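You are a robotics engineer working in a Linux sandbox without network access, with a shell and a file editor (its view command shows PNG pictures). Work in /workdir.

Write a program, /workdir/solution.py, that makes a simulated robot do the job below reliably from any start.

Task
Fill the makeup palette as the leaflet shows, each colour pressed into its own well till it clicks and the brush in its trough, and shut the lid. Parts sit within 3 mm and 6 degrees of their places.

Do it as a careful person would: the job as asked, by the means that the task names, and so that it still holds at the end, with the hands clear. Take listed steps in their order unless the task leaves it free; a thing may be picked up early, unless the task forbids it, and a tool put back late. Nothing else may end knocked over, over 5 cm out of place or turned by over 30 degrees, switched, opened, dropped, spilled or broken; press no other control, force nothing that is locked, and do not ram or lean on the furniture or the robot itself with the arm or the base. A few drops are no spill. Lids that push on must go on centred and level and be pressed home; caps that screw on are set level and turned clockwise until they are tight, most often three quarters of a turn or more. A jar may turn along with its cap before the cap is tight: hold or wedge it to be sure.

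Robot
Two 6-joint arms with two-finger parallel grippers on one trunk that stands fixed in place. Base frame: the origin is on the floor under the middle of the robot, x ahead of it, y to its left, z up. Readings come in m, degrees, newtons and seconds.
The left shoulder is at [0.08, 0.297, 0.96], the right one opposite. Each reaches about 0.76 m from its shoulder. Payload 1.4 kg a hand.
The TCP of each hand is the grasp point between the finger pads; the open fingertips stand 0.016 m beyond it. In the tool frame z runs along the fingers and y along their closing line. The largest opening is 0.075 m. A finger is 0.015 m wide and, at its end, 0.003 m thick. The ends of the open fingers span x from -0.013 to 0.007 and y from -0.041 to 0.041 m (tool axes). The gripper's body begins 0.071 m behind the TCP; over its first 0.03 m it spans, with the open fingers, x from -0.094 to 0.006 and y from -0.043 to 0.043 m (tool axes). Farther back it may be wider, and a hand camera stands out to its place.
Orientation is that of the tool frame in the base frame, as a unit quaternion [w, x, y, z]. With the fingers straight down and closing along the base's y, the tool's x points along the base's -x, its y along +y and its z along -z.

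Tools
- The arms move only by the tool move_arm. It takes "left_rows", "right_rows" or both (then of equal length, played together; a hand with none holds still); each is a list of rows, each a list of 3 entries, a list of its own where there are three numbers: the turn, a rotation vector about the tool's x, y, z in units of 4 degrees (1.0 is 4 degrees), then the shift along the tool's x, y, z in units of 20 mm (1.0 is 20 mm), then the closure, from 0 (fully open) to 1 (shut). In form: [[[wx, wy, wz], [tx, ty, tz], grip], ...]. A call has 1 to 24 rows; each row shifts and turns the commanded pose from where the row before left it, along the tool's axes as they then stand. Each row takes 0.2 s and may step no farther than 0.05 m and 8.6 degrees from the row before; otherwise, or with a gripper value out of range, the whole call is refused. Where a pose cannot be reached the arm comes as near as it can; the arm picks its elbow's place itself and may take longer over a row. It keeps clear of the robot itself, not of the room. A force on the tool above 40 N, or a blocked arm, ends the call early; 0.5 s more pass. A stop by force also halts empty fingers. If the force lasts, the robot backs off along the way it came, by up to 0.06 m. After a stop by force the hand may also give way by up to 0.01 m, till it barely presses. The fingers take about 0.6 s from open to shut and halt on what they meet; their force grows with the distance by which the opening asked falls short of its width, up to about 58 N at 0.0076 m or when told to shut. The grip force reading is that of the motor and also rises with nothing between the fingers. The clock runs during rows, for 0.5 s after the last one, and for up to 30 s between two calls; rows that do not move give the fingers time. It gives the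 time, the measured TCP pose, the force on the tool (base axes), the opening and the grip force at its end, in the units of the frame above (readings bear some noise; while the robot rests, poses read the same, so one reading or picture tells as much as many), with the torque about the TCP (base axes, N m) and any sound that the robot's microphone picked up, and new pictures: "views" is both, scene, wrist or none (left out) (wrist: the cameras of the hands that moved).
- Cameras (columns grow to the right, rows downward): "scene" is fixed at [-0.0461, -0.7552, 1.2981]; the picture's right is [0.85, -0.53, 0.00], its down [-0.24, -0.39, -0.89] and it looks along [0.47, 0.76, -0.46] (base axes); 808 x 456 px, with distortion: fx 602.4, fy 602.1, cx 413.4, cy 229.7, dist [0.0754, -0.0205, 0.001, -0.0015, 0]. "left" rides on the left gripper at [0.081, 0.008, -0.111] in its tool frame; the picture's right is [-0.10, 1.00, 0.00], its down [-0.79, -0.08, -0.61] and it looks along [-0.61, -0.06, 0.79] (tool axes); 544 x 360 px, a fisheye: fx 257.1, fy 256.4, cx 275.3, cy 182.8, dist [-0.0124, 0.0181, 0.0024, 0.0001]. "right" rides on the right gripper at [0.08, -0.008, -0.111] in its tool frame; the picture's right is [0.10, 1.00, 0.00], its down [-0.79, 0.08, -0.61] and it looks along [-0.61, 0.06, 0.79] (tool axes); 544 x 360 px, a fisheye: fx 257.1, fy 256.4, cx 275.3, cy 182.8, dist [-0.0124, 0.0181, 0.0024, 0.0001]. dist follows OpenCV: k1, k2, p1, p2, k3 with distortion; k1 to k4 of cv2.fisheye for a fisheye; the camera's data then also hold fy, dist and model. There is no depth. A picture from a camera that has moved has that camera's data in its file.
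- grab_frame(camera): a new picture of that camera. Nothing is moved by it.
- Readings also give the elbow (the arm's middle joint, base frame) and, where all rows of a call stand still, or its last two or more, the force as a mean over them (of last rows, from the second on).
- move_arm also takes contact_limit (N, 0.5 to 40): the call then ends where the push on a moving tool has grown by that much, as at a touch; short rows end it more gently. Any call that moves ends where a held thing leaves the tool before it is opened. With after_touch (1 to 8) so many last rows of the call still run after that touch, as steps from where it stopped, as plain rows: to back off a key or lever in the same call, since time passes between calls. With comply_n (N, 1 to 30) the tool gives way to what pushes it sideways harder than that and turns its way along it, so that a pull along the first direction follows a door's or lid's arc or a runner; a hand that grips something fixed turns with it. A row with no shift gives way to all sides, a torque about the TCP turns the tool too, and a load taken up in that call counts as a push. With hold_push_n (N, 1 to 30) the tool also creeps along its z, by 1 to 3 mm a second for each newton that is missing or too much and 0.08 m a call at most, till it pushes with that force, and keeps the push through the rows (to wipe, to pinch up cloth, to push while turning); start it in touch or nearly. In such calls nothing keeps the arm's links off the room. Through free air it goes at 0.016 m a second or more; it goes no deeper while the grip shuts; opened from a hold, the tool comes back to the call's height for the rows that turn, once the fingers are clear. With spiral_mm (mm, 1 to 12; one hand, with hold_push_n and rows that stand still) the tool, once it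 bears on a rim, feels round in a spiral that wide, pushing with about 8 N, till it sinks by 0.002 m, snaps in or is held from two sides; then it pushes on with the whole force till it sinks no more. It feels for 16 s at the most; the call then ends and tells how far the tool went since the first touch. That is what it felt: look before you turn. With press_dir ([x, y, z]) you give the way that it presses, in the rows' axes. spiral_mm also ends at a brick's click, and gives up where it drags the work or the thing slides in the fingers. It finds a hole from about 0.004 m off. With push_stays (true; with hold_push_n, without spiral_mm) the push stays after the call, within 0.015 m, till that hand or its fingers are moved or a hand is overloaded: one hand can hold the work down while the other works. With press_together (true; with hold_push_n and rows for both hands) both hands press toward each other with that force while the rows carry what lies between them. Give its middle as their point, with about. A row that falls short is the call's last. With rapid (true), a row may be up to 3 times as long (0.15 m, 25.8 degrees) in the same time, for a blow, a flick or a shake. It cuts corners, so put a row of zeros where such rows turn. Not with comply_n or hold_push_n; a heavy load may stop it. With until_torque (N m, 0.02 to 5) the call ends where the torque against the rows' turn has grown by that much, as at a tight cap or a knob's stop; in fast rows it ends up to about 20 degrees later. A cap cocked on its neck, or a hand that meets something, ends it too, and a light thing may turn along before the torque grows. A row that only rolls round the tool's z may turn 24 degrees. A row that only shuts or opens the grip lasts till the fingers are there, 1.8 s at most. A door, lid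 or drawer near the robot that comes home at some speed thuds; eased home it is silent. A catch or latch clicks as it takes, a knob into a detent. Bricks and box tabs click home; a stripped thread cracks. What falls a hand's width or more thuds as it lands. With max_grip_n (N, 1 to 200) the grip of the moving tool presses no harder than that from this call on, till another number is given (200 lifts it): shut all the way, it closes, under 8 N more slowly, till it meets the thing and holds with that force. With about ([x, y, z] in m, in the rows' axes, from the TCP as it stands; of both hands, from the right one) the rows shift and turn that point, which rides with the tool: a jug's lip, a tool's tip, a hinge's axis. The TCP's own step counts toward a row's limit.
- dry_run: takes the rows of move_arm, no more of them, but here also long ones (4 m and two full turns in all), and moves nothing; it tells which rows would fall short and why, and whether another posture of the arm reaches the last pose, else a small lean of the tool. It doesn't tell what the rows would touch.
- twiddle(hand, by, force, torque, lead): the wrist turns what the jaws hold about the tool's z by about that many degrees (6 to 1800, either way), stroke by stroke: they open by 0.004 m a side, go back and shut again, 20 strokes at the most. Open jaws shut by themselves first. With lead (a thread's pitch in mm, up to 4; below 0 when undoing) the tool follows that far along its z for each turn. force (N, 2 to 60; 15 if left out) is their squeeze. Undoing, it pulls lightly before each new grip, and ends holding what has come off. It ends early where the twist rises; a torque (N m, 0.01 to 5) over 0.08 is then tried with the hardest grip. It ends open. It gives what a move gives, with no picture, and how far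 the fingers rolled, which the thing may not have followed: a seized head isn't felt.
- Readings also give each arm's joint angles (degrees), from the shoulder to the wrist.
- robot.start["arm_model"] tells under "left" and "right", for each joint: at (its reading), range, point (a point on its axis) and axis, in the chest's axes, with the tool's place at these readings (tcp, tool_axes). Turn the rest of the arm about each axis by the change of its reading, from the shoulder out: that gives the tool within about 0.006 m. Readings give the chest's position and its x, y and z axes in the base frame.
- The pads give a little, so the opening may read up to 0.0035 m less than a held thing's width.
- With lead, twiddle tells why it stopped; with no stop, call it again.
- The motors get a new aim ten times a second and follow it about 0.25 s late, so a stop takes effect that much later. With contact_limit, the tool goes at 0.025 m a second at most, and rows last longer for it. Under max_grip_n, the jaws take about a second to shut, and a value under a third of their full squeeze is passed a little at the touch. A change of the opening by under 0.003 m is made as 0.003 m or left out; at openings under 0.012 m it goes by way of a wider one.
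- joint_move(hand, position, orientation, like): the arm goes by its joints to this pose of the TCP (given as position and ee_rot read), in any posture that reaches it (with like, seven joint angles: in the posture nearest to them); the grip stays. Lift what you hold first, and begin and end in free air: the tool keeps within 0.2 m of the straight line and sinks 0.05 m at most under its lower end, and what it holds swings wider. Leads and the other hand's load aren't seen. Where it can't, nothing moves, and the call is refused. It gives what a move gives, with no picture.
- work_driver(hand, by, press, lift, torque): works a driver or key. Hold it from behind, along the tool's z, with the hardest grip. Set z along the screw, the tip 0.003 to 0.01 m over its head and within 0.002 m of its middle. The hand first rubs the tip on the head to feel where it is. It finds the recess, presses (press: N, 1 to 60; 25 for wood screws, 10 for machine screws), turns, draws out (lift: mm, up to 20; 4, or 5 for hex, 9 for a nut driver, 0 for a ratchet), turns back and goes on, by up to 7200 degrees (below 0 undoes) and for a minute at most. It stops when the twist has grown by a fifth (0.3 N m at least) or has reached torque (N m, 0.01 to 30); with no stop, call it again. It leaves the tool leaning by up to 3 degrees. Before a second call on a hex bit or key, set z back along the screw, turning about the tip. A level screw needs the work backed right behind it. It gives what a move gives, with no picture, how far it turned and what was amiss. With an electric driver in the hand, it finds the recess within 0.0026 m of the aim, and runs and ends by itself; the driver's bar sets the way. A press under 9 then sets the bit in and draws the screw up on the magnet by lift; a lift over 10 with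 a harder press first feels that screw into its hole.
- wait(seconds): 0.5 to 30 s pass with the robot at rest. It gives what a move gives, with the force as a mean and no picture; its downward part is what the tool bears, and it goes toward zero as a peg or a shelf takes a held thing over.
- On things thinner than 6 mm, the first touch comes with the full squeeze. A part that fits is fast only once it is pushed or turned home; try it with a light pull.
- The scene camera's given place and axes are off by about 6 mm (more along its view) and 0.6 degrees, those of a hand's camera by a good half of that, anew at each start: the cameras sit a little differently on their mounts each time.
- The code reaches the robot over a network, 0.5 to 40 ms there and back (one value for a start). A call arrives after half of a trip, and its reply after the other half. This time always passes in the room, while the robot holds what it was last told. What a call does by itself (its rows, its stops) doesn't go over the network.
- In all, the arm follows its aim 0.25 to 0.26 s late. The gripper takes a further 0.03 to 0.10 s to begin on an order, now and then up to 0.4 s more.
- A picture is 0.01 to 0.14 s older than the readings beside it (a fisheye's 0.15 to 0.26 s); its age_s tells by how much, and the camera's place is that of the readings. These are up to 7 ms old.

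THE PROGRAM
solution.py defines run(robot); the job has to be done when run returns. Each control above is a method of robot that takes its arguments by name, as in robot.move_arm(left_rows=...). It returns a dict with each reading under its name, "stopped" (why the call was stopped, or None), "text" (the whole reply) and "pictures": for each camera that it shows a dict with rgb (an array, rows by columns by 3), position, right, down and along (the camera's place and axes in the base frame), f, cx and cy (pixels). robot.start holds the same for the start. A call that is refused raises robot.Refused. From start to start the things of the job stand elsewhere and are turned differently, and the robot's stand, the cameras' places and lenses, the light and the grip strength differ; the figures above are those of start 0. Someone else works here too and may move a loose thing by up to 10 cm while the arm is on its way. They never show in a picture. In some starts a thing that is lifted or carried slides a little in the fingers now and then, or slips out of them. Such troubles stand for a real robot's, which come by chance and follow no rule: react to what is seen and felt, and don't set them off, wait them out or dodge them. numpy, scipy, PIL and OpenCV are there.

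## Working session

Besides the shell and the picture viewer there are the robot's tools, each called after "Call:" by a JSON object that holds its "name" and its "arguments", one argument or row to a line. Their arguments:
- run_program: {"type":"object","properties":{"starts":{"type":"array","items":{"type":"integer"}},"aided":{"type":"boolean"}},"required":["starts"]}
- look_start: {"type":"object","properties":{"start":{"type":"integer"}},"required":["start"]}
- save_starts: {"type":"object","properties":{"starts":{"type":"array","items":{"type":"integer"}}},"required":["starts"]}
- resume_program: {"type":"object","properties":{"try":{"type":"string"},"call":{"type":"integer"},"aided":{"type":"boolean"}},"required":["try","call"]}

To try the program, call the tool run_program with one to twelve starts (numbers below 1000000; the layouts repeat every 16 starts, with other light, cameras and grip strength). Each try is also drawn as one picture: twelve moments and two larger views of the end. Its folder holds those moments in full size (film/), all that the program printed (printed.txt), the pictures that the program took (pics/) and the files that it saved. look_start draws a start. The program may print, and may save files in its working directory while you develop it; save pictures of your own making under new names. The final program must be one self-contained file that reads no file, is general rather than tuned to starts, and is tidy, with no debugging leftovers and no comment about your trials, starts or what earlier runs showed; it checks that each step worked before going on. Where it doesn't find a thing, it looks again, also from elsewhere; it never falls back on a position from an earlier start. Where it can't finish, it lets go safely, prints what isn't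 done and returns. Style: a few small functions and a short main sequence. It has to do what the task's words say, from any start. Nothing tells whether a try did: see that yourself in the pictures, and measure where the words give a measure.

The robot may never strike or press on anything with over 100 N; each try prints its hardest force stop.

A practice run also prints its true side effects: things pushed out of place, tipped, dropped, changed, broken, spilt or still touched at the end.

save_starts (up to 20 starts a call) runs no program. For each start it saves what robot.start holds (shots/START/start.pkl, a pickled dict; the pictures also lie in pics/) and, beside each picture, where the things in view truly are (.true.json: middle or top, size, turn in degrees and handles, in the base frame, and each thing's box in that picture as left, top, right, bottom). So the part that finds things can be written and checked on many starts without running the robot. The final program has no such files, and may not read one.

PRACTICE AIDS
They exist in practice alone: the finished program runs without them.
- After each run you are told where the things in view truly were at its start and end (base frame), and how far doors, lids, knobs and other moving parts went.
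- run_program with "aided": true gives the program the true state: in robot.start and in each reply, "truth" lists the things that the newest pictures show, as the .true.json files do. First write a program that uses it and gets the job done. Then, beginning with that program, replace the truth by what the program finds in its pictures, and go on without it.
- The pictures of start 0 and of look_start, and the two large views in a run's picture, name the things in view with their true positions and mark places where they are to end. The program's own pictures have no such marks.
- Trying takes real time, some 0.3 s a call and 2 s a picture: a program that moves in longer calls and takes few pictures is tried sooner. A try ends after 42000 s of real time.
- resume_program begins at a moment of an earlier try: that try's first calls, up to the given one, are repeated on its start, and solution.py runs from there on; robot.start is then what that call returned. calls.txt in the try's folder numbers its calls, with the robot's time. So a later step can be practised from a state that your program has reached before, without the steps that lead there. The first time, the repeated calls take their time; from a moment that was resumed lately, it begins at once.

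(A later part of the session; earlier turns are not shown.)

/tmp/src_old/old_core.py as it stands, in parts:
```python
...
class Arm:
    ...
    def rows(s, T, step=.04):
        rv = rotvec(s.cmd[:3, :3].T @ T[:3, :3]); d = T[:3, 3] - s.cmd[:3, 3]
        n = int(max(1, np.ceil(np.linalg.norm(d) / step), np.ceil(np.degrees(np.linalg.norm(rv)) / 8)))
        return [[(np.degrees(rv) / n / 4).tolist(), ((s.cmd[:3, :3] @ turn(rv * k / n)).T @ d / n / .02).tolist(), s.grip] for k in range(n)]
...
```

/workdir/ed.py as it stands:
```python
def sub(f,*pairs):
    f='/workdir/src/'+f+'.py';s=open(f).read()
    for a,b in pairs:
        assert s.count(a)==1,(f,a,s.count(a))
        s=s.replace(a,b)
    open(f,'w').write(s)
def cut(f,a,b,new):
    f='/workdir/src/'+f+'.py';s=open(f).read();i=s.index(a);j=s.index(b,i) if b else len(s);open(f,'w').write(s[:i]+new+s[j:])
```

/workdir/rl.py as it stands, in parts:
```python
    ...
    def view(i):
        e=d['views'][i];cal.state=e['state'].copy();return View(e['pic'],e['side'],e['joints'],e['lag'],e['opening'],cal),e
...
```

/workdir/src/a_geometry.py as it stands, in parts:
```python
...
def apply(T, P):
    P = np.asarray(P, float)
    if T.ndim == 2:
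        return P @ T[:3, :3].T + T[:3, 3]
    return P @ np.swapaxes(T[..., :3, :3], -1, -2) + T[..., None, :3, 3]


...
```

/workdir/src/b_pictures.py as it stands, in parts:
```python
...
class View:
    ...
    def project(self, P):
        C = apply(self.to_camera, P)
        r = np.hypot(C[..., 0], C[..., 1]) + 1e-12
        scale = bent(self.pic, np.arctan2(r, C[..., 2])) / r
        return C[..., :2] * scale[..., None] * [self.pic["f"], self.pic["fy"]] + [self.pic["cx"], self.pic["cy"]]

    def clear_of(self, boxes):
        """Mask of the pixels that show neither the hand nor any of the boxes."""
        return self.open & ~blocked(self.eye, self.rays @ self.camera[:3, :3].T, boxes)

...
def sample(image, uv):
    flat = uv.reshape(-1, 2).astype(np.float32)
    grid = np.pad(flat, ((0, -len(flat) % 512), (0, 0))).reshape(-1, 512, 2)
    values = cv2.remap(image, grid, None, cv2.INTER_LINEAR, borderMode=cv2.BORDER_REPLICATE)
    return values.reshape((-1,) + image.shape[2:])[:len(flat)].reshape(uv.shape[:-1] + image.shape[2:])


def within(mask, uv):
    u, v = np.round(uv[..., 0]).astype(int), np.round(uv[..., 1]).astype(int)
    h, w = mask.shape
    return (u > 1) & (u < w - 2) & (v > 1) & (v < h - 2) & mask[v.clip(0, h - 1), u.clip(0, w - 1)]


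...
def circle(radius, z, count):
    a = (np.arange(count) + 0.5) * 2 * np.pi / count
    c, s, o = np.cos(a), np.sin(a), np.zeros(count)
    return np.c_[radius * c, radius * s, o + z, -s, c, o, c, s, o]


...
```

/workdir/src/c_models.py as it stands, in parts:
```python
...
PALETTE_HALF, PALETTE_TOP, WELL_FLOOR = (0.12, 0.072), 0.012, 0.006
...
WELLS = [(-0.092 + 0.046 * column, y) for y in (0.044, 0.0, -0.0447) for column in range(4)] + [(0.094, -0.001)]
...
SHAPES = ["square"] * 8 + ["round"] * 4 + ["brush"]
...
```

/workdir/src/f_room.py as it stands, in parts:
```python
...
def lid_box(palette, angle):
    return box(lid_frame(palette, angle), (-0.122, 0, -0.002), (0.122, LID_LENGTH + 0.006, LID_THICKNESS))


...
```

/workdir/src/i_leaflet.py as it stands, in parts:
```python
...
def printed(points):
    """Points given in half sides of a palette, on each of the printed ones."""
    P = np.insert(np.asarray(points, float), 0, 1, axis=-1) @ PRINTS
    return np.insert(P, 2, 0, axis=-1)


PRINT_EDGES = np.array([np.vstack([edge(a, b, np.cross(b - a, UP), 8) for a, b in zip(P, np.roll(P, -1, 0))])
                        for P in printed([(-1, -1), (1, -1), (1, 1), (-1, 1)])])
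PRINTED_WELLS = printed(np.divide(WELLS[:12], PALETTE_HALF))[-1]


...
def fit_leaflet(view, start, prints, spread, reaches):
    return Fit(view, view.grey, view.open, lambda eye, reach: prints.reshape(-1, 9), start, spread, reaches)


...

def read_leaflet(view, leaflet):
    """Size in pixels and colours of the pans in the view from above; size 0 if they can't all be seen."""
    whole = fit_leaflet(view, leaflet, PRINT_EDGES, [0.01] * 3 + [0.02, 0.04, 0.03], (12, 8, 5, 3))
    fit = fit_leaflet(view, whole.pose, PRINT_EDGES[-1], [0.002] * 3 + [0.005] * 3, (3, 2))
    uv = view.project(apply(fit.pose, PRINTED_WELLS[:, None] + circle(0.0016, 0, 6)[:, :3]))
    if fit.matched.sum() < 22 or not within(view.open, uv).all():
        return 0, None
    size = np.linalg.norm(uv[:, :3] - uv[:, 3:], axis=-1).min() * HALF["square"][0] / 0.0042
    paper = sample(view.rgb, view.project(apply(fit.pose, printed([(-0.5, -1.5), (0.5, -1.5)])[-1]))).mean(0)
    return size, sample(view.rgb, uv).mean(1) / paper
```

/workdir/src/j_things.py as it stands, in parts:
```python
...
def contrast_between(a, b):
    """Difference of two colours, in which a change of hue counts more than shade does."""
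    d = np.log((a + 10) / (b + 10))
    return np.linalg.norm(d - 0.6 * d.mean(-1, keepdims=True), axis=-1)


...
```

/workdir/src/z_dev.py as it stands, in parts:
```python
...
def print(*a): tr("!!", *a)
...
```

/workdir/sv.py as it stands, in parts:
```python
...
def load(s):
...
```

```bash
cd /workdir && export OMP_NUM_THREADS=1 OPENBLAS_NUM_THREADS=1 && cat ed.py build.sh lint.py sm.sh && cat src/a_geometry.py src/d_calibration.py src/e_arm.py
```

```text
def sub(f,*pairs):
    f='/workdir/src/'+f+'.py';s=open(f).read()
    for a,b in pairs:
        assert s.count(a)==1,(f,a,s.count(a))
        s=s.replace(a,b)
    open(f,'w').write(s)
def cut(f,a,b,new):
    f='/workdir/src/'+f+'.py';s=open(f).read();i=s.index(a);j=s.index(b,i) if b else len(s);open(f,'w').write(s[:i]+new+s[j:])
#!/bin/bash
# usage: build.sh [dev]   (dev adds the logging harness)
cd /workdir; cat src/[a-y]_*.py ${1:+src/z_dev.py} > solution.py; python3 -m py_compile solution.py
import ast,builtins,glob,sys,symtable
src=''.join(open(f).read() for f in sorted(glob.glob('/workdir/src/[a-y]_*.py')));T=ast.parse(src)
F={};M={}
for n in T.body:
    if isinstance(n,ast.FunctionDef): F[n.name]=(n.args,0)
    if isinstance(n,ast.ClassDef):
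        for m in n.body:
            if isinstance(m,ast.FunctionDef):
                if m.name=='__init__': F[n.name]=(m.args,1)
                elif not m.decorator_list: M.setdefault(m.name,[]).append((m.args,1))
def ok(c,a,skip):
    if any(isinstance(x,ast.Starred) for x in c.args) or any(k.arg is None for k in c.keywords): return True
    names=[x.arg for x in a.args][skip:];need=names[:len(names)-len(a.defaults)];kw=[k.arg for k in c.keywords]
    return (len(c.args)<=len(names) or a.vararg) and all(n in kw for n in need[len(c.args):]) and (a.kwarg or all(k in names[len(c.args):] for k in kw))
for c in ast.walk(T):
    if isinstance(c,ast.Call):
        S=[F[c.func.id]] if isinstance(c.func,ast.Name) and c.func.id in F else M.get(c.func.attr) if isinstance(c.func,ast.Attribute) else None
        if S and not any(ok(c,*s) for s in S): print('CALL',c.lineno,ast.unparse(c)[:100])
top=symtable.symtable(src,'s','exec');G={s.get_name() for s in top.get_symbols() if s.is_assigned() or s.is_imported() or s.is_namespace()};used=set()
def walk(t):
    for s in t.get_symbols():
        n=s.get_name()
        if s.is_referenced() and (s.is_global() or t is top):
            used.add(n)
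            if n not in G and not hasattr(builtins,n): print('UNDEFINED',n,'in',t.get_name())
        if t is not top and t.get_type()=='function' and s.is_local() and n in F: print('SHADOW',n,'in',t.get_name())
    for c in t.get_children(): walk(c)
walk(top);print('unused:',G-used-{'run'})
A={n.attr for n in ast.walk(T) if isinstance(n,ast.Attribute) and isinstance(n.ctx,ast.Load)}
print('unused attrs:',({n.attr for n in ast.walk(T) if isinstance(n,ast.Attribute) and isinstance(n.ctx,ast.Store)}|set(M))-A)
print('long lines:',[i+1 for i,l in enumerate(src.split('\n')) if len(l)>124],'lines',src.count('\n'))
#!/bin/bash
# usage: sm.sh RUN : one-line summary per start + troubles
for d in /workdir/runs/$1*; do echo "== $(basename $d) $(grep END $d/printed.txt) drags $(grep -c ' drag [lr]' $d/trace.txt) puts $(grep -c 'put_down' $d/trace.txt) ease $(grep -c 'ease_in -> True' $d/trace.txt)/$(grep -c 'ease_in ->' $d/trace.txt)"; grep -E '!!|Error' $d/trace.txt | cut -c1-${2:-110} | head -${3:-12}; done
"""Fill a makeup palette as its leaflet shows, then shut the lid."""
import itertools

import cv2
import numpy as np
from scipy.optimize import linear_sum_assignment
from scipy.sparse.csgraph import dijkstra
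from scipy.spatial.transform import Rotation

rad = np.radians

# ---------------------------------------------------------------- frames

def turn(v):
    return Rotation.from_rotvec(v).as_matrix()


def rotvec(R):
    return Rotation.from_matrix(R).as_rotvec()


def frame(R=np.eye(3), p=(0, 0, 0)):
    """4x4 pose; stacks of rotations or positions give a stack of poses."""
    R, p = np.asarray(R, float), np.asarray(p, float)
    T = np.zeros(np.broadcast_shapes(R.shape[:-2], p.shape[:-1]) + (4, 4))
    T[..., :3, :3], T[..., :3, 3], T[..., 3, 3] = R, p, 1
    return T


def shift(x=0.0, y=0.0, z=0.0):
    return frame(p=(x, y, z))


def spin(axis, angle):
    """Pose(s) turned about the x, y or z axis (0, 1, 2)."""
    angle = np.asarray(angle, float)
    T = np.tile(np.eye(4), angle.shape + (1, 1))
    i, j = (axis + 1) % 3, (axis + 2) % 3
    T[..., i, i] = T[..., j, j] = np.cos(angle)
    T[..., j, i], T[..., i, j] = np.sin(angle), -np.sin(angle)
    return T


def inv(T):
    R = np.swapaxes(T[..., :3, :3], -1, -2)
    return frame(R, -(R @ T[..., :3, 3:])[..., 0])


def apply(T, P):
    P = np.asarray(P, float)
    if T.ndim == 2:
        return P @ T[:3, :3].T + T[:3, 3]
    return P @ np.swapaxes(T[..., :3, :3], -1, -2) + T[..., None, :3, 3]


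def nudge(T, d):
    return T @ frame(turn(d[3:]), d[:3])


def between(A, B):
    """Shift and turn from pose A to pose B, in A's axes."""
    D = inv(A) @ B
    return np.r_[D[:3, 3], rotvec(D[:3, :3])]


def blend(A, B, f):
    d = between(A, B)
    return nudge(A, f * d)


def unit(v):
    return v / (np.linalg.norm(v, axis=-1, keepdims=True) + 1e-12)


def wrap(angle, period=2 * np.pi):
    return (angle + period / 2) % period - period / 2


def heading(T):
    return np.arctan2(T[..., 1, 0], T[..., 0, 0])


def gap(A, B):
    """Distance between two poses as seen from above."""
    return np.linalg.norm(A[..., :2, 3] - B[..., :2, 3], axis=-1)


TABLE = 0.74
DOWN = np.diag([-1.0, 1, -1, 1])


def lying(x, y, yaw, z=TABLE):
    return shift(x, y, z) @ spin(2, yaw)


def levelled(T, z=TABLE):
    return lying(T[0, 3], T[1, 3], heading(T), z)


def pointing(yaw, tilt):
    """Tool axes with the fingers down, leaning by tilt toward the heading yaw."""
    return spin(2, yaw) @ spin(1, -np.asarray(tilt)) @ DOWN


# ---------------------------------------------------------------- the arms' kinematics

SIDES = ("left", "right")
SHOULDER = {"left": np.array([0.06, 0.3, 0.96]), "right": np.array([0.06, -0.3, 0.96])}
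JOINT_AXES = (2, 1, 1, 1, 0, 2)
JOINT_STEPS = np.array([[0, 0, 0], [0.02, 0, 0], [0, 0, 0.264], [0.245, 0, 0.06], [0, 0, -0.074], [0, 0, 0]])
WRIST_TO_TOOL = shift(-0.044, 0, -0.1663) @ DOWN
JOINT_LOW, JOINT_HIGH = rad([-100, -80, -63, -172, -78, -112]), rad([100, 112, 80, -4, 78, 112])


def links(side, q):
    """Frames of the six joints and of the tool."""
    T, out = frame(p=SHOULDER[side]), []
    for j, (axis, step) in enumerate(zip(JOINT_AXES, JOINT_STEPS)):
        T = T @ frame(p=step) @ spin(axis, q[..., j])
        out.append(T)
    return out + [T @ WRIST_TO_TOOL]


def sweeps(joints, point):
    """Velocity of a point of the hand for each joint's turn."""
    return np.stack([np.cross(T[..., :3, axis], point - T[..., :3, 3]) for T, axis in zip(joints, JOINT_AXES)], -2)


def forward(side, q):
    return links(side, q)[-1]


def inverse(side, T):
    """Joint angles for the tool pose(s); out of reach, the elbow comes out straight."""
    W = T @ inv(WRIST_TO_TOOL)
    w = W[..., :3, 3] - SHOULDER[side]
    swing = np.arctan2(w[..., 1], w[..., 0])
    R = spin(2, -swing) @ W
    pitch = np.arctan2(R[..., 0, 2], R[..., 2, 2])
    r = np.hypot(w[..., 0], w[..., 1]) + 0.074 * np.sin(pitch) - 0.02
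    h = w[..., 2] + 0.074 * np.cos(pitch)
    upper, fore = 0.264, np.hypot(0.245, 0.06)
    bend = np.arccos(np.clip((r * r + h * h - upper ** 2 - fore ** 2) / (2 * upper * fore), -1, 1))
    lift = np.arctan2(r, h) - np.arctan2(fore * np.sin(bend), upper + fore * np.cos(bend))
    elbow = bend - np.arctan2(0.245, 0.06)
    return np.stack([swing, lift, elbow, pitch - lift - elbow, -np.arcsin(np.clip(R[..., 1, 2], -1, 1)),
                     np.arctan2(R[..., 1, 0], R[..., 1, 1])], -1)


def joint_room(q):
    """Angle left to the nearest end of a joint's range; below 0 the pose is out of reach."""
    return np.minimum(q - JOINT_LOW, JOINT_HIGH - q).min(-1)


def read_pose(reply, side):
    w, x, y, z = reply[side + "_ee_rot"]
    return frame(Rotation.from_quat([x, y, z, w]).as_matrix(), reply[side + "_position"])


# ---------------------------------------------------------------- self-calibration

class Calibration:
    """Kalman filter for what each arm's readings leave out, and for the palette's place.

    Per arm: joint offsets, sag per lever arm, gear play, tool offset and the camera's seat on its mount."""

    ARM_SPREAD = np.r_[rad([0.8, 2, 2.5, 2.5, 2, 3]), [1e-4, 0.02, 0.02, 0.05, 0.05, 1e-4], rad([0.1] * 6),
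                       [0.002] * 3, [0.003] * 3, rad([0.4] * 3)]
    PLAY = rad([0.2, 0, 0, 0, 0.12, 0.1])

    def __init__(self, start):
        n = len(self.ARM_SPREAD)
        self.part = {"left": np.arange(n), "right": np.arange(n, 2 * n)}
        self.state = np.zeros(2 * n + 3)
        self.doubt = np.diag(np.r_[self.ARM_SPREAD, self.ARM_SPREAD, 1, 1, 1] ** 2)
        self.seat = {s: inv(read_pose(start, s)) @ camera_pose(start["pictures"][s]) for s in SIDES}

    def joint_errors(self, side, q, lag, state):
        x = state[self.part[side]]
        *joints, tool = links(side, q)
        lever = sweeps(joints, (tool @ shift(-0.044, 0, -0.1))[..., :3, 3])[..., 2]
        return x[:6] - x[6:12] * lever + (x[12:18] - self.PLAY) * lag

    def tool(self, side, q, lag, state=None):
        """True tool pose at the read joint angles; lag tells, from -1 to 1, which way each joint is driven."""
        state = self.state if state is None else state
        return forward(side, q + self.joint_errors(side, q, lag, state)) @ frame(p=state[self.part[side]][18:21])

    def joints(self, side, T):
        """Joint readings at which the tool truly has the pose T."""
        q = inverse(side, T @ frame(p=-self.state[self.part[side]][18:21]))
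        return q - self.joint_errors(side, q, 0, self.state)

    def mount(self, side, state=None):
        return nudge(self.seat[side], (self.state if state is None else state)[self.part[side]][21:])

    def palette(self, state=None):
        return lying(*(self.state if state is None else state)[-3:])

    def palette_moved(self, pose, spread):
        self.state[-3:] = pose[0, 3], pose[1, 3], heading(pose)
        self.doubt[-3:, -3:] += np.diag([spread, spread, 10 * spread]) ** 2

    def absorb(self, side, miss_at, noise):
        """Take in a measurement, unless it is far off; miss_at(state) tells how a state differs from it."""
        state, J = self.state.copy(), np.zeros((len(noise), len(self.state)))
        for _ in range(2):
            miss = miss_at(state)
            for i in [*self.part[side], -3, -2, -1]:
                other = state.copy()
                other[i] += 1e-5
                J[:, i] = (miss_at(other) - miss) / 1e-5
            spread = J @ self.doubt @ J.T + noise
            gain, miss = self.doubt @ J.T @ np.linalg.inv(spread), miss + J @ (self.state - state)
            state = self.state - gain @ miss
        self.surprise = miss @ np.linalg.solve(spread, miss)
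        if self.surprise < 40:
            self.state, self.doubt = state, self.doubt - gain @ J @ self.doubt
        return self.surprise < 40

    def absorb_fit(self, fit, predict, floor):
        """predict(state) gives the fitted thing's pose in the camera's frame."""
        noise = 0.25 * np.linalg.inv(fit.information + np.eye(6)) + np.diag(floor) ** 2
        return self.absorb(fit.view.side, lambda x: between(fit.in_camera, predict(x)), noise)

    def see_fingers(self, fit):
        return self.absorb_fit(fit, lambda x: inv(self.mount(fit.view.side, x)), [0.0007] * 3 + [0.01] * 3)

    def see_palette(self, fit):
        def predict(x):
            view = fit.view
            return inv(self.tool(view.side, view.joints, view.lag, x) @ self.mount(view.side, x)) @ self.palette(x)
        floor = 0.0005 + 0.003 * np.linalg.norm(fit.in_camera[:3, 3])
        return self.absorb_fit(fit, predict, [floor] * 3 + [0.008, 0.008, 0.004])

    def feel(self, side, q, lag, points, height):
        """The lowest of these points of the tool rests on a face of known height."""
        def miss(x):
            return apply(self.tool(side, q, lag, x), points)[:, 2].min(keepdims=True) - height
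        return self.absorb(side, miss, np.array([[0.001 ** 2]]))


# ---------------------------------------------------------------- moving an arm

FRICTION = rad([0.28, 0.78, 0.5, 0.45, 0.47, 0.39])
STIFFNESS = np.array([80, 80, 80, 18, 15, 10])
TIP = np.array([0.003, 0, 0.016])
UP = np.array([0.0, 0, 1])
MAX_OPENING = 0.075


def give(side, q, force):
    """How far each joint has to be told to go beyond q for the fingertips to push with this force."""
    *joints, tool = links(side, q)
    return sweeps(joints, (tool @ frame(p=TIP))[..., :3, 3]) @ force / STIFFNESS


class Trouble(Exception):
    """A step did not go as it should."""


class Arm:
    def __init__(self, robot, side, calibration):
        self.robot, self.side, self.calibration = robot, side, calibration
        self.reply, self.closure, self.heard = robot.start, 0.0, ""
        self.command, self.adrift = read_pose(robot.start, side), False
        self.load, self.held, self.outlook = None, None, None

    @property
    def joints(self):
        return inverse(self.side, read_pose(self.reply, self.side))

    @property
    def lag(self):
        return np.tanh((inverse(self.side, self.command) - self.joints) / 0.002)

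    @property
    def pose(self):
        return self.calibration.tool(self.side, self.joints, self.lag)

    @property
    def opening(self):
        return self.reply[self.side + "_opening"]

    @property
    def support(self):
        return self.reply[self.side + "_contact_force"][2]

    @property
    def fingertips(self):
        return np.array([[x, s * self.opening / 2, TIP[2]] for x in (-0.001, 0.007) for s in (1, -1)])

    def play(self, joint_path, step=0.04, rest=0, **options):
        """Command the joint angles of the path one after the other, in rows of at most step metres."""
        rows = []
        for q in joint_path:
            goal = forward(self.side, q.clip(JOINT_LOW + 0.01, JOINT_HIGH - 0.01))
            d = between(self.command, goal)
            count = int(max(np.linalg.norm(d[:3]) / step, np.linalg.norm(d[3:]) / rad(8))) + 1
            for left in range(count, 0, -1):
                d = between(self.command, goal) / left
                rows.append([(d[3:] / rad(4)).tolist(), (d[:3] / 0.02).tolist(), self.closure])
                self.command = nudge(self.command, d)
        rows += [[[0, 0, 0], [0, 0, 0], self.closure]] * rest
        for first in range(0, len(rows), 24):
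            self.reply = self.robot.move_arm(**{self.side + "_rows": rows[first:first + 24]}, **options)
            self.heard += self.reply.get("heard", "")
            cut = self.reply["stopped"] or next((key for key in self.reply if "out of reach" in key), None)
            if cut:
                self.command, self.adrift = read_pose(self.reply, self.side), True
                raise Trouble(cut)

    def follow(self, poses, forces=(0, 0, 0), **options):
        """Go through the poses, each joint led by its friction and by its give under the forces at the fingertips."""
        path, before = [], self.joints
        for T, force in zip(poses, np.broadcast_to(forces, (len(poses), 3))):
            q = self.calibration.joints(self.side, T)
            path.append(q + give(self.side, q, force) + FRICTION * np.tanh((q - before) / rad(0.15)))
            before = q
        self.play(path, **options)

    def slide(self, goal, step=0.02, force=(0, 0, 0), **options):
        """Go straight to the goal, while the force builds up."""
        start = self.pose
        d = between(start, goal)
        count = int(max(np.linalg.norm(d[:3]) / step, np.linalg.norm(d[3:]) / rad(6))) + 1
        parts = np.arange(1, count + 1) / count
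        self.follow([nudge(start, f * d) for f in parts], np.outer(parts, force), **options)

    def lift(self, height):
        self.slide(shift(z=height) @ self.pose, 0.01)

    def settle(self, goal, slack, tries):
        """Go to the goal, aiming past it after falling short and short of it after overshooting; gives the miss."""
        lead, miss = np.zeros(3), goal[:3, 3] - self.pose[:3, 3]
        for _ in range(tries):
            self.slide(frame(p=lead) @ goal, 0.008)
            before, miss = miss, goal[:3, 3] - self.pose[:3, 3]
            if (np.abs(miss) < slack).all():
                break
            lead = np.where(before * miss > 0, lead.clip(*np.sort([0 * miss, 9 * miss], 0)) + 0.4 * miss, -0.3 * miss)
        return miss

    def touch(self, goal, beyond=True):
        """Sink to the goal, or beyond it, till something bears the tool; gives how far below the goal it aimed."""
        self.slide(shift(z=0.008) @ goal, 0.008)
        free = min(self.support, 3.5)
        for below in np.arange(0.001, 0.035, 0.003):
            before = self.pose[2, 3]
            self.slide(shift(z=-below) @ goal, 0.004)
            borne, height = self.support > free + 1.6, self.pose[2, 3]
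            if (borne and (before - height < 0.0012 or self.support > 7)) if beyond else (borne or height < goal[2, 3]):
                return below
        raise Trouble("felt nothing")

    def press(self, sound, most=29):
        """Push down harder and harder till the sound is heard or the fingers slip, and ease off."""
        here = self.pose
        for force in range(8, 41, 4):
            self.follow([here] * 2, np.outer([2 - force, -force], UP))
            if sound in self.heard or self.support > most or np.linalg.norm(apply(self.pose, TIP) - apply(here, TIP)) > 0.017:
                break
        self.follow([here] * 3, np.outer([-force / 2, -force / 5, 0], UP))
        return sound in self.heard

    def feel(self, points, height):
        return self.calibration.feel(self.side, self.joints, self.lag, points, height)

    def grip(self, opening, **options):
        self.closure = float(np.clip(1 - opening / MAX_OPENING, 0, 1))
        self.play([], rest=1, **options)

    def release(self):
        """Open just enough and draw the fingers up; spread wide in the wells, they would take the palette along."""
        self.grip(self.opening + 0.012)
        self.lift(0.025)

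    def find_command(self):
        """After a stop, set the commanded pose anew; the hand has to be in free air."""
        if self.adrift:
            self.command, self.adrift = read_pose(self.reply, self.side), False
            x, y, z, w = Rotation.from_matrix(self.command[:3, :3]).as_quat()
            self.reply = self.robot.joint_move(hand=self.side, position=self.command[:3, 3].tolist(),
                                               orientation=[w, x, y, z])

    def look(self):
        self.play([], rest=1, views="wrist")
        view = View(self.reply["pictures"][self.side], self.side, self.joints, self.lag, self.opening, self.calibration)
        if self.closure == 0:
            self.outlook = view
        return view
```

```bash
cd /workdir && cat src/g_plan.py
```

```text
# ---------------------------------------------------------------- choosing grips
# A cost is near 0 for an easy pose, near 1 for an awkward one and infinite for one that can't be had.

TILTS = rad([-25, -20, -15, -5, 5, 12, 19, 26, 33, 39, 44, 48, 51])
TURNS = {shape: spin(2, np.arange(n) * 2 * np.pi / n) for shape, n in (("square", 4), ("round", 16), ("brush", 2))}
GRIPS = {**TURNS, "square": spin(2, rad([way + askew for askew in (0, 22.5, 45, 67.5) for way in (0, 90, 180, 270)]))}
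SPAN, ASKEW_SPAN = {"square": 0.048, "round": 0.048, "brush": 0.034}, 0.007
WAYS = [(1, 1), (1, -1), (-1, 1), (-1, -1)]
GRIP_HEIGHT, HOVER = 0.007, 0.05
PAD = np.array([0.0015, 0, 0.012])


def hold(tilt):
    """Tool pose for gripping a thing, in the thing's frame."""
    T = pointing(0, tilt) @ frame(p=-PAD)
    return shift(z=GRIP_HEIGHT - apply(T, [(x, 0, TIP[2]) for x in (-0.001, 0.007)])[:, 2].min()) @ T


HOLDS = np.array([hold(tilt) for tilt in TILTS])
TILT_COST = ((TILTS - rad(14)) / rad(40)) ** 2
STEEP_COST = ((TILTS - TILTS.clip(rad(-5), rad(35))) / rad(14)) ** 2


def backed(T, distance=HOVER):
    """The pose drawn up and back along the fingers."""
    return frame(p=distance * unit(2 * UP - T[..., :3, 2])) @ T


def tipped(shape, way, back=1.0, lean=1.0):
    """A thing over its well, drawn back from one corner and leaning so that this corner dips in first."""
    corner, slope = np.r_[np.multiply(way, CORNER[shape]), 0], lean * rad(np.multiply(way, SLOPE[shape]))
    return frame(turn([-slope[1], slope[0], 0]), corner - back * BACK[shape] * np.r_[way, 0]) @ frame(p=-corner)


CORNER = {"square": (0.014, 0.014), "round": (0.0106, 0.0106), "brush": (0.055, 0.0065)}
SLOPE = {"square": (14, 14), "round": (14, 14), "brush": (3.5, 24)}
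BACK = {"square": 0.006, "round": 0.006, "brush": 0.005}


def margins(scene, side, poses, opening, boxes, touched=()):
    """Angle left to the joints' ends and distance left to the boxes. Only the fingers may meet the table and touched."""
    q = scene.calibration.joints(side, poses)
    room, distance = joint_room(q), np.full(q.shape[:-1], -1.0)
    able = room > rad(3)
    centres, radii = arm_spheres(side, inverse(side, poses[able]), opening)
    finger = np.arange(len(radii)) < 2 * len(FINGER)
    free = np.minimum(clearance(centres[:, finger], radii[finger], boxes) + 0.003,
                      clearance(centres[:, ~finger], radii[~finger], [TABLE_TOP, *boxes, *touched]))
    near = centres[:, :2 * len(FINGER) + len(HAND), 0].min(1) < 0.25
    free[near] = np.minimum(free[near], clearance(*arm_spheres(side, q[able][near], opening), ROBOT_BASE) - 0.005)
    distance[able] = free
    return room, distance


def strain(*arguments):
    """Cost of tool poses; takes what margins takes."""
    room, free = margins(*arguments)
    return np.where(free > 0.006, np.maximum(1 - room / rad(22), 0) ** 2 * 1.5 + np.maximum(1 - free / 0.025, 0) ** 2, np.inf)


def worst(scene, side, stages, *surroundings):
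    """Cost of moves, each given by a few poses that it passes; stages holds one stack of poses for each."""
    stages = np.broadcast_arrays(*stages)
    cost = np.zeros(stages[0].shape[:-2])
    for poses in stages:
        left = np.isfinite(cost)
        if left.any():
            cost[left] = np.maximum(cost[left], strain(scene, side, poses[left], *surroundings))
    return cost


def grip_costs(scene, thing, pose, palette, askew=False):
    """Cost of taking or leaving a thing at a pose, by side, turn and tilt. A grip askew is only good for putting it by."""
    G, squarely = pose @ GRIPS[thing.shape][:, None] @ HOLDS, len(TURNS[thing.shape])
    cost = np.full((len(SIDES),) + G.shape[:2], np.inf)
    for i, side in enumerate(SIDES):
        boxes = scene.obstacles(side, palette, thing)
        cost[i, :squarely] = worst(scene, side, [G[:squarely], backed(G[:squarely])], SPAN[thing.shape], boxes)
        if askew:
            cost[i, squarely:] = 1 + worst(scene, side, [G[squarely:], backed(G[squarely:])],
                                           SPAN[thing.shape] + ASKEW_SPAN, boxes)
    return cost + TILT_COST


def taking_costs(scene, thing, palette, askew=False):
    return grip_costs(scene, thing, thing.pose, palette, askew) + 0.25 * thing.failed


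def taking_cost(scene, thing, palette):
    cost = taking_costs(scene, thing, palette).min()
    return cost if cost < 1.5 else taking_costs(scene, thing, palette, True).min()


def well_costs(scene, side, k, palette, holds=HOLDS):
    """Cost of setting a thing into well k, by turn, hold and leading corner."""
    shape, room = SHAPES[k], (0.04, *scene.at_palette(side, palette))
    W = well_frame(palette, k) @ TURNS[shape][:, None]
    level = worst(scene, side, [shift(z=-0.005) @ W @ holds, backed(W @ holds, HOVER - 0.012)], *room)
    cost, able = np.full(level.shape + (len(WAYS),), np.inf), np.isfinite(level)
    for i, way in enumerate(WAYS):
        push = W[..., :3, :3] @ unit(np.r_[way, 0.0])
        leaning = (shift(z=-0.003) @ W @ tipped(shape, way) @ holds)[able]
        outward = push @ unit(W[0, 0, :3, 3] - SHOULDER[side]) + np.zeros_like(level)
        cost[able, i] = np.maximum(level[able], strain(scene, side, leaning, *room)) + 0.3 * outward[able].clip(0)
        if shape == "brush":
            cost[(push @ palette[:3, 1] > 0)[:, 0], :, i] = np.inf
    return cost


def setting_costs(scene, k, palette):
    return TILT_COST + STEEP_COST + [well_costs(scene, side, k, palette).min(-1) for side in SIDES]


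def match(shape, taking, leaving):
    """Cost, side, turn at the start, turn at the end and tilt of the best carry. Only a pan may be left turned."""
    cost = taking[:, :, None] + leaving[:, None, :len(TURNS[shape])]
    if shape == "brush":
        cost[:, [0, 1], [1, 0]] = np.inf
    side, *rest = np.unravel_index(cost.argmin(), cost.shape)
    return cost.min(), SIDES[side], *rest


# ---------------------------------------------------------------- putting things by

def free_spots(scene, thing, palettes):
    """Poses on the table that leave the fingers room beside the other things and the palette at any of its poses."""
    boxes = scene.loose_boxes(thing) + [leaflet_box(scene.leaflet), *ROBOT_BASE]
    boxes += [box(P, (-0.12, -0.072, 0), (0.12, 0.13, 0.02)) for P in palettes]
    yaws = {"square": (-30, 0, 30), "round": (0,), "brush": range(0, 360, 30)}[thing.shape]
    spots = np.array([lying(x, y, rad(yaw)) for x in np.arange(0.24, 0.66, 0.025)
                      for y in np.arange(-0.45, 0.45, 0.025) for yaw in yaws])
    S = thing_spheres(thing.shape)
    spots = spots[clearance(apply(spots, S[:, :3]), S[:, 3], boxes) > 0.03]
    return [T for T in spots if scene.inland(apply(T, S[:, :3])) > 0.005]


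def plan_relay(scene, k, palettes, rng):
    """Cost, spot and carry for putting thing k by, so that it can go into its well at the palette's last pose."""
    thing, best = scene.things[k], (np.inf, None, None)
    taking, setting = taking_costs(scene, thing, palettes[0], True), setting_costs(scene, k, palettes[-1])
    spots = free_spots(scene, thing, palettes) if np.isfinite(taking.min()) else []
    for i in rng.permutation(len(spots))[:120]:
        there = grip_costs(scene, thing, spots[i], palettes[0])
        carry = match(thing.shape, taking, there)
        cost = carry[0] + 0.5 * gap(spots[i], thing.pose)
        if cost < best[0]:
            there = there if len(palettes) == 1 else grip_costs(scene, thing, spots[i], palettes[-1])
            cost += min(match(thing.shape, there, setting)[0], HOPELESS + min(there.min(), 2))
            best = min(best, (cost, spots[i], carry), key=lambda plan: plan[0])
    return best


HOPELESS = 6


def plan_rescue(scene, thing):
    """Side and tool pose for taking a thing off the palette; the fingers stay above any seated pan in their way."""
    turned = thing.pose @ GRIPS[thing.shape]
    path = beads((0, -0.033, 0, 0.007), (0, 0.033, 0, 0.007), 8)
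    crowded = clearance(apply(turned, path[:, :3]), path[:, 3], scene.seated_boxes()) < 0
    tips = np.where(crowded, WELL_FLOOR + HEIGHT, PALETTE_TOP) + 0.0015
    G = (frame(p=np.outer(tips - PALETTE_TOP - GRIP_HEIGHT, UP)) @ turned)[:, None] @ HOLDS
    cost = [worst(scene, side, [G, backed(G)], SPAN[thing.shape] + ASKEW_SPAN, *scene.at_palette(side, scene.palette))
            for side in SIDES] + TILT_COST + 0.5 * thing.failed + crowded[:, None]
    cost[:, len(TURNS[thing.shape]):] += 0.4
    if not np.isfinite(cost.min()):
        raise Trouble("a fallen thing is out of reach")
    side, way, tilt = np.unravel_index(cost.argmin(), cost.shape)
    thing.failed[side, way] += 1
    return SIDES[side], G[way, tilt]


# ---------------------------------------------------------------- shutting the lid

LID_ARC = rad([100, 80, 55, 30, 8])
LID_SPOT = np.array([0, 0.136, 0.013])


def stances(side, point):
    """Tool axes from which to work at a point, and their cost."""
    yaw, tilt = rad(list(itertools.product(range(-90, 91, 30), (-15, 0, 12, 22, 32, 40, 46)))).T
    toward = np.arctan2(*(point - SHOULDER[side])[1::-1])
    return pointing(toward + yaw, tilt), ((tilt - rad(12)) / rad(40)) ** 2 + 0.1 * yaw ** 2


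def tip_at(point, axes):
    return frame(p=point) @ axes @ frame(p=-TIP)


def plan_press(scene, side, point):
    """Cost and pose for pressing hard on a point with shut fingers; it counts how far the hand has to go."""
    axes, cost = stances(side, point)
    G = tip_at(point, axes)
    cost += worst(scene, side, [G, backed(G, 0.03)], 0, *scene.at_palette(side, scene.palette))
    for force in (15, 32):
        q = scene.calibration.joints(side, G)
        q += give(side, q, -force * UP)
        cost[(joint_room(q) < rad(1)) | (clearance(*arm_spheres(side, q, 0), ROBOT_BASE) < 0.01)] += 3
    cost += 0.3 * np.linalg.norm(G - scene.arms[side].pose, axis=(1, 2))
    return cost.min(), G[cost.argmin()]


def plan_closing(scene, palette):
    """Cost, side, first pose and point on the lid for hooking shut fingers over the lid and drawing it down."""
    best, lid = (np.inf,), lid_frame(palette, scene.lid)
    slim = box(lid, (-0.12, 0, 0), (0.12, LID_LENGTH, 0.012))
    spots = LID_SPOT + np.array([(x, 0, 0) for x in (-0.103, 0, 0.103)])[:, None, None]
    behind = np.array([(0, 0, z) for z in (0.018, 0.028, 0.04)])[:, None]
    for side in SIDES:
        axes, cost = stances(side, palette[:3, 3])
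        first = tip_at(apply(lid, spots + behind), axes)
        cost = 0.5 * cost + 3 * behind[..., 2] + 0.5 * worst(
            scene, side, [first, backed(first, 0.02), backed(first, 0.04)], 0, scene.furniture(side) + [slim])
        along = np.zeros(cost.shape)
        for angle in LID_ARC:
            left, lids = np.isfinite(cost + along), [lid_box(palette, max(angle - ahead, 0)) for ahead in (0, 0.25)]
            poses = tip_at(apply(lid_frame(palette, angle), spots + 0 * behind), axes)[left]
            along[left] = np.maximum(along[left], strain(scene, side, poses, 0, scene.furniture(side), lids))
        i = np.unravel_index((cost + along).argmin(), cost.shape)
        best = min(best, ((cost + along)[i], side, first[i], spots[i[0], 0, 0]), key=lambda plan: plan[0])
    return best


# ---------------------------------------------------------------- moving the palette

def handles(scene):
    """Frames, on the palette, of the ribs that can be pinched: between empty wells, and beside the trough."""
    empty = [np.array(WELLS[k]) for k in range(12) if not scene.things[k].seated]
    pairs = [(a, b) for a, b in itertools.permutations(empty, 2) if np.linalg.norm(a - b) < 0.05]
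    pairs += [pair for y in (-0.03, 0.02) for pair in itertools.permutations(np.array([[0.093, y], [0.139, y]]))]
    return np.array([lying(*(a + b) / 2, np.arctan2(*(b - a)[::-1]) + np.pi / 2, WELL_FLOOR - GRIP_HEIGHT)
                     for a, b in pairs])


def sweep(start, goal):
    return [blend(start, goal, f) for f in np.linspace(0, 1, 7)]


def in_the_way(scene, palettes):
    """Wells of the loose things that the palette would come near."""
    def room(thing, poses):
        S = thing_spheres(thing.shape)
        return clearance(apply(thing.pose, S[:, :3])[None], S[:, 3], [palette_box(P) for P in poses])[0]
    return [k for k, thing in enumerate(scene.things)
            if not thing.seated and room(thing, palettes[1:]) < min(0.02, room(thing, palettes[:1]) - 0.003)]


def outlook(scene, palette, cleared, limit):
    """Cost of all the steps left with the palette at this pose, the next one counting most; given up at limit."""
    todo = [k for k, thing in enumerate(scene.things) if not thing.seated]
    total, later = 0, 0.5 if len(todo) > LAST_STEPS else 1.5
    for k in todo:
        thing, weight = scene.things[k], 3 if k == todo[0] else later
        if total < limit and (k == todo[0] or k in (3, 4, 8, 11, 12)):
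            total += weight * min(setting_costs(scene, k, palette).min(), HOPELESS)
        if total < limit and k not in cleared:
            total += (3 if k == todo[0] else 0.5) * min(taking_cost(scene, thing, palette), HOPELESS)
    if total < limit:
        total += later * min(plan_closing(scene, palette)[0], HOPELESS)
    return total


LAST_STEPS = 5


def worth_dragging(scene, k):
    """Whether step k is hard with the palette where it is; near the end, while there are still ribs to take, any step."""
    thing, late = scene.things[k], len(WELLS) - k <= LAST_STEPS
    costs = [setting_costs(scene, j, scene.palette).min() for j in range(k, len(WELLS) if late else k + 1)]
    costs += [taking_cost(scene, thing, scene.palette) - 1]
    return max(costs + ([plan_closing(scene, scene.palette)[0]] if late else [])) > 1.1


def plan_drag(scene, rng):
    """Palette poses, side and hold of the drag that helps most, with the things to clear first; None if none helps."""
    start, ribs = scene.palette, handles(scene)[:, None] @ HOLDS[3:]
    rib_cost = TILT_COST[3:] + 4 * np.linalg.norm(ribs[..., :2, 3], axis=-1)
    first = [worst(scene, side, [start @ ribs, backed(start @ ribs)], RIB_SPAN, *scene.at_palette(side, start))
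             for side in SIDES]
    taking = [np.inf if thing.seated else taking_cost(scene, thing, start) for thing in scene.things]
    best, plan, centre = outlook(scene, start, (), np.inf) - 1, None, start
    for n in range(DRAG_TRIES):
        scale = 1 if n < 0.7 * DRAG_TRIES else 0.25
        dx, dy, yaw = rng.normal(0, scale, 3) * [0.08, 0.11, 0.7] * rng.uniform(0.4, 1)
        goal = shift(dx, dy) @ (start if scale == 1 else centre) @ spin(2, yaw)
        palettes = sweep(start, goal)
        if not stands_clear(scene, palettes):
            continue
        cleared = in_the_way(scene, palettes)
        cost = sum(0.7 + 0.5 * taking[k] for k in cleared) + 2 * gap(start, goal) + 0.3 * abs(between(start, goal)[5])
        if cost >= best:
            continue
        pulls = np.array(first)
        for i, side in enumerate(SIDES):
            for P in palettes[::-2][:3]:
                left = np.isfinite(pulls[i])
                along = strain(scene, side, P @ ribs[left], RIB_SPAN, *scene.at_palette(side, P))
                pulls[i][left] = np.maximum(pulls[i][left], along)
        pulls += rib_cost
        cost += 0.5 * pulls.min()
        cost += outlook(scene, goal, cleared, best - cost)
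        if cost < best:
            side, *rib = np.unravel_index(pulls.argmin(), pulls.shape)
            best, plan, centre = cost, (palettes, SIDES[side], ribs[tuple(rib)], cleared), goal
    return plan


DRAG_TRIES, RIB_SPAN = 500, 0.043


def stands_clear(scene, palettes):
    """Whether the palette ends on the table and, with its lid, comes no nearer to the leaflet than is safe."""
    rim = beads((-0.12, 0, 0, 0.01), (0.12, 0, 0, 0.01), 5)

    def room(P):
        rails = [P @ shift(y=-0.072)] + [lid_frame(P, scene.lid) @ shift(y=r) for r in (0, 0.08, LID_LENGTH)]
        return clearance(apply(np.array(rails), rim[:, :3]), rim[:, 3], [leaflet_box(scene.leaflet), *ROBOT_BASE]).min()
    return scene.inland(apply(palettes[-1], box_corners(*PALETTE_HALF, 0, 0))) > -0.02 and \
        min(room(P) for P in palettes[1:]) >= min(0.03, room(palettes[0]))
```

```bash
cd /workdir && export OMP_NUM_THREADS=1 OPENBLAS_NUM_THREADS=1 && cat > /tmp/e.py <<'E'
from ed import *
sub('i_leaflet',('''PRINTED_WELLS = printed(np.divide(WELLS[:12], PALETTE_HALF))[-1]
''','''PRINTED_PANS = np.concatenate([printed(np.divide(WELLS[:12], PALETTE_HALF) * (1, 0.95) + (0, 0.045))[:-1],
                               printed(np.divide(WELLS[:12], PALETTE_HALF))[-1:]])
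LEGIBLE = {4: 0.6, 5: 0.6, 6: 0.85, 7: 1}  # the printed palettes that are full, and how clearly each shows its colours
'''))
cut('i_leaflet','def read_leaflet',None,'''def read_leaflet(view, scene):
    """Clarity and colours of the pans in each full printed palette that the view shows past the lid."""
    mask = view.clear_of([lid_box(scene.palette, scene.lid)])
    whole = fit_leaflet(view, scene.leaflet, PRINT_EDGES, [0.01] * 3 + [0.02, 0.04, 0.03], (12, 8, 5, 3))
    for n, legible in LEGIBLE.items():
        fit = fit_leaflet(view, whole.pose, PRINT_EDGES[n], [0.002] * 3 + [0.005] * 3, (3, 2))
        uv = view.project(apply(fit.pose, PRINTED_PANS[n][:, None] + circle(0.0016, 0, 6)[:, :3]))
        rim = view.project(apply(fit.pose, PRINT_EDGES[n][:, :3]))
        if fit.matched.sum() >= 22 and within(mask, uv).all() and within(mask, rim).mean() > 0.8:
            yield legible * np.linalg.norm(uv[:, :3] - uv[:, 3:], axis=-1).min(), sample(view.rgb, uv).mean(1)


''')
E
PYTHONPATH=. python /tmp/e.py; cat > t2.py <<'E'
from t8 import *
REF=np.array([[119,120,125],[102,84,44],[58,42,35],[30,30,34],[43,68,48],[33,51,93],[57,40,80],[71,73,83],[113,73,93],[87,33,37],[112,66,39],[102,89,77]],float)
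def margin(col):
    wanted=(col-col.mean(0))/col.std(0)*REF.std(0);wanted=np.maximum(wanted+REF.mean(0),5)
    miss=contrast_between(wanted[:,None],REF);C=miss+.3*(np.array(SHAPES[:12])[:,None]!=np.array(SHAPES[:12]))
    best=np.trace(C);alt=[]
    for k in range(12):
        D=C.copy();D[k,k]=9;alt.append(D[linear_sum_assignment(D)].sum())
    return np.diag(miss).max(),min(alt)-best
import sys
G=globals();rows=[]
for f in sorted(glob.glob('/tmp/sv_0*.pkl')):
    S,V,T,out=pickle.load(open(f,'rb'));line=[]
    for n in (4,5,6,7):
        import dev
        read_leaflet.__globals__['LEGIBLE']={n:1}
        R=[r for v in V for r in read_leaflet(v,S)]
        for r in R: rows.append((n,r[0],*margin(r[1])))
        if R: r=max(R,key=lambda r:r[0]);line.append('%d: n%d %.1f miss %.2f mar %.2f'%(n,len(R),r[0],*margin(r[1])))
    print(f[8:-4],' | '.join(line),flush=True)
A=np.array(rows)
for n in (4,5,6,7):
    for lo,hi in ((0,.7),(.7,1),(1,1.3),(1.3,1.7),(1.7,9)):
        k=(A[:,0]==n)&(A[:,1]>lo)&(A[:,1]<=hi)
        if k.any(): print(n,lo,hi,k.sum(),'miss',np.percentile(A[k,2],[50,100]),'margin',np.percentile(A[k,3],[0,10,50]))
E
python t2.py
```

```text
022_start17 4: n7 1.7 miss 0.29 mar 0.28 | 5: n11 2.4 miss 0.15 mar 0.37 | 6: n6 2.1 miss 0.13 mar 0.40 | 7: n5 3.4 miss 0.08 mar 0.44
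022_start19 4: n3 1.6 miss 0.16 mar 0.33 | 5: n4 2.4 miss 0.10 mar 0.38 | 6: n6 2.1 miss 0.11 mar 0.41 | 7: n3 2.1 miss 0.06 mar 0.43
022_start21 4: n3 1.1 miss 0.30 mar 0.21 | 5: n5 2.1 miss 0.34 mar 0.25 | 6: n5 1.9 miss 0.16 mar 0.35 | 7: n2 1.7 miss 0.14 mar 0.40
022_start22 4: n4 1.9 miss 0.20 mar 0.23 | 5: n5 2.1 miss 0.15 mar 0.37 | 6: n5 3.7 miss 0.07 mar 0.44 | 7: n2 3.1 miss 0.08 mar 0.47
022_start23 4: n6 1.9 miss 0.24 mar 0.28 | 5: n6 1.8 miss 0.26 mar 0.07 | 6: n2 1.0 miss 0.22 mar 0.29 | 7: n2 1.4 miss 0.23 mar 0.23
022_start24 4: n5 2.0 miss 0.16 mar 0.39 | 5: n5 2.1 miss 0.15 mar 0.35 | 6: n2 0.9 miss 0.26 mar 0.29
023_start33 4: n7 1.8 miss 0.26 mar 0.16 | 5: n8 2.4 miss 0.19 mar 0.32 | 6: n9 2.5 miss 0.12 mar 0.40 | 7: n5 2.9 miss 0.09 mar 0.43
023_start35 4: n4 1.6 miss 0.19 mar 0.25 | 5: n4 2.4 miss 0.14 mar 0.34 | 6: n7 2.1 miss 0.12 mar 0.38 | 7: n4 2.1 miss 0.07 mar 0.42
023_start38 4: n3 1.2 miss 0.20 mar 0.34 | 5: n4 2.2 miss 0.14 mar 0.34 | 6: n5 3.8 miss 0.06 mar 0.46 | 7: n2 3.4 miss 0.10 mar 0.46
023_start40 4: n5 2.0 miss 0.18 mar 0.42 | 5: n5 2.0 miss 0.19 mar 0.28 | 6: n2 0.9 miss 0.28 mar 0.27
023_start53 4: n4 1.4 miss 0.22 mar 0.33 | 5: n5 2.0 miss 0.16 mar 0.32 | 6: n5 1.9 miss 0.14 mar 0.39 | 7: n3 1.7 miss 0.14 mar 0.37
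023_start55 4: n6 1.9 miss 0.15 mar 0.28 | 5: n7 1.7 miss 0.19 mar 0.34 | 6: n3 1.7 miss 0.17 mar 0.26 | 7: n1 1.5 miss 0.22 mar 0.32
024_start32 4: n5 1.4 miss 0.22 mar 0.29 | 5: n4 2.3 miss 0.33 mar 0.07 | 6: n6 2.2 miss 0.10 mar 0.41 | 7: n1 2.0 miss 0.11 mar 0.38
024_start34 4: n3 1.4 miss 0.22 mar 0.33 | 5: n3 2.4 miss 0.25 mar 0.16 | 6: n6 2.2 miss 0.12 mar 0.39 | 7: n3 2.0 miss 0.10 mar 0.43
024_start36 4: n6 1.7 miss 0.26 mar 0.16 | 5: n8 2.3 miss 0.16 mar 0.37 | 6: n8 2.7 miss 0.09 mar 0.41 | 7: n1 1.3 miss 0.18 mar 0.34
025_start48 4: n4 1.4 miss 0.22 mar 0.26 | 5: n4 2.3 miss 0.40 mar -0.15 | 6: n6 2.2 miss 0.13 mar 0.39 | 7: n1 2.0 miss 0.10 mar 0.39
025_start50 4: n3 1.4 miss 0.24 mar 0.29 | 5: n3 2.4 miss 0.33 mar 0.06 | 6: n6 2.2 miss 0.09 mar 0.40 | 7: n4 2.0 miss 0.09 mar 0.41
025_start52 4: n4 1.7 miss 0.31 mar 0.20 | 5: n6 2.3 miss 0.16 mar 0.38 | 6: n5 2.1 miss 0.13 mar 0.44 | 7: n1 1.3 miss 0.13 mar 0.36
026_start54 4: n3 1.3 miss 0.25 mar 0.30 | 5: n5 2.2 miss 0.18 mar 0.32 | 6: n5 3.9 miss 0.06 mar 0.44 | 7: n2 3.3 miss 0.09 mar 0.47
026_start57 4: n5 2.0 miss 0.11 mar 0.36 | 5: n7 2.2 miss 0.19 mar 0.33 | 6: n6 2.2 miss 0.08 mar 0.38 | 7: n4 2.1 miss 0.05 mar 0.47
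026_start58 4: n4 1.7 miss 0.24 mar 0.20 | 5: n6 2.3 miss 0.18 mar 0.36 | 6: n5 2.2 miss 0.12 mar 0.39 | 7: n4 2.1 miss 0.09 mar 0.39
026_start59 4: n9 2.0 miss 0.17 mar 0.32 | 5: n6 2.2 miss 0.17 mar 0.22 | 6: n7 2.4 miss 0.26 mar 0.11
026_start60 4: n5 1.5 miss 0.17 mar 0.25 | 5: n5 2.1 miss 0.18 mar 0.36 | 6: n7 2.3 miss 0.12 mar 0.38 | 7: n1 2.1 miss 0.08 mar 0.41
026_start61 4: n3 1.2 miss 0.31 mar 0.22 | 5: n5 2.1 miss 0.32 mar 0.08 | 6: n6 3.8 miss 0.10 mar 0.41 | 7: n3 3.1 miss 0.16 mar 0.27
026_start62 4: n5 2.1 miss 0.17 mar 0.36 | 5: n5 2.0 miss 0.17 mar 0.36 | 6: n2 0.9 miss 0.23 mar 0.28 | 7: n5 1.5 miss 0.13 mar 0.38
026_start63 4: n4 1.5 miss 0.23 mar 0.26 | 5: n4 2.4 miss 0.36 mar 0.00 | 6: n6 2.1 miss 0.10 mar 0.41 | 7: n3 2.0 miss 0.08 mar 0.43
4 0 0.7 40 miss [0.41 0.7 ] margin [-0.35 -0.16  0.12]
4 0.7 1 14 miss [0.37 0.41] margin [-0.16  0.01  0.15]
4 1 1.3 30 miss [0.27 0.38] margin [0.1  0.21 0.26]
4 1.3 1.7 20 miss [0.22 0.32] margin [0.15 0.19 0.27]
4 1.7 9 16 miss [0.2  0.31] margin [0.16 0.2  0.28]
5 0 0.7 6 miss [0.44 0.49] margin [-0.16 -0.15 -0.  ]
5 0.7 1 43 miss [0.35 0.51] margin [-0.28 -0.08  0.17]
5 1 1.3 9 miss [0.24 0.43] margin [-0.25 -0.09  0.26]
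5 1.3 1.7 32 miss [0.24 0.36] margin [-0.27  0.07  0.29]
5 1.7 9 50 miss [0.19 0.4 ] margin [-0.15  0.08  0.34]
6 0 0.7 2 miss [0.34 0.36] margin [0.15 0.15 0.16]
6 0.7 1 47 miss [0.27 0.36] margin [0.13 0.25 0.31]
6 1 1.3 5 miss [0.21 0.24] margin [0.24 0.25 0.35]
6 1.3 1.7 16 miss [0.17 0.2 ] margin [0.26 0.33 0.38]
6 1.7 9 68 miss [0.12 0.26] margin [0.11 0.36 0.4 ]
7 0.7 1 19 miss [0.21 0.24] margin [0.19 0.26 0.32]
7 1 1.3 10 miss [0.15 0.2 ] margin [0.27 0.32 0.34]
7 1.3 1.7 11 miss [0.12 0.23] margin [0.23 0.32 0.38]
7 1.7 9 22 miss [0.09 0.16] margin [0.27 0.37 0.43]
```

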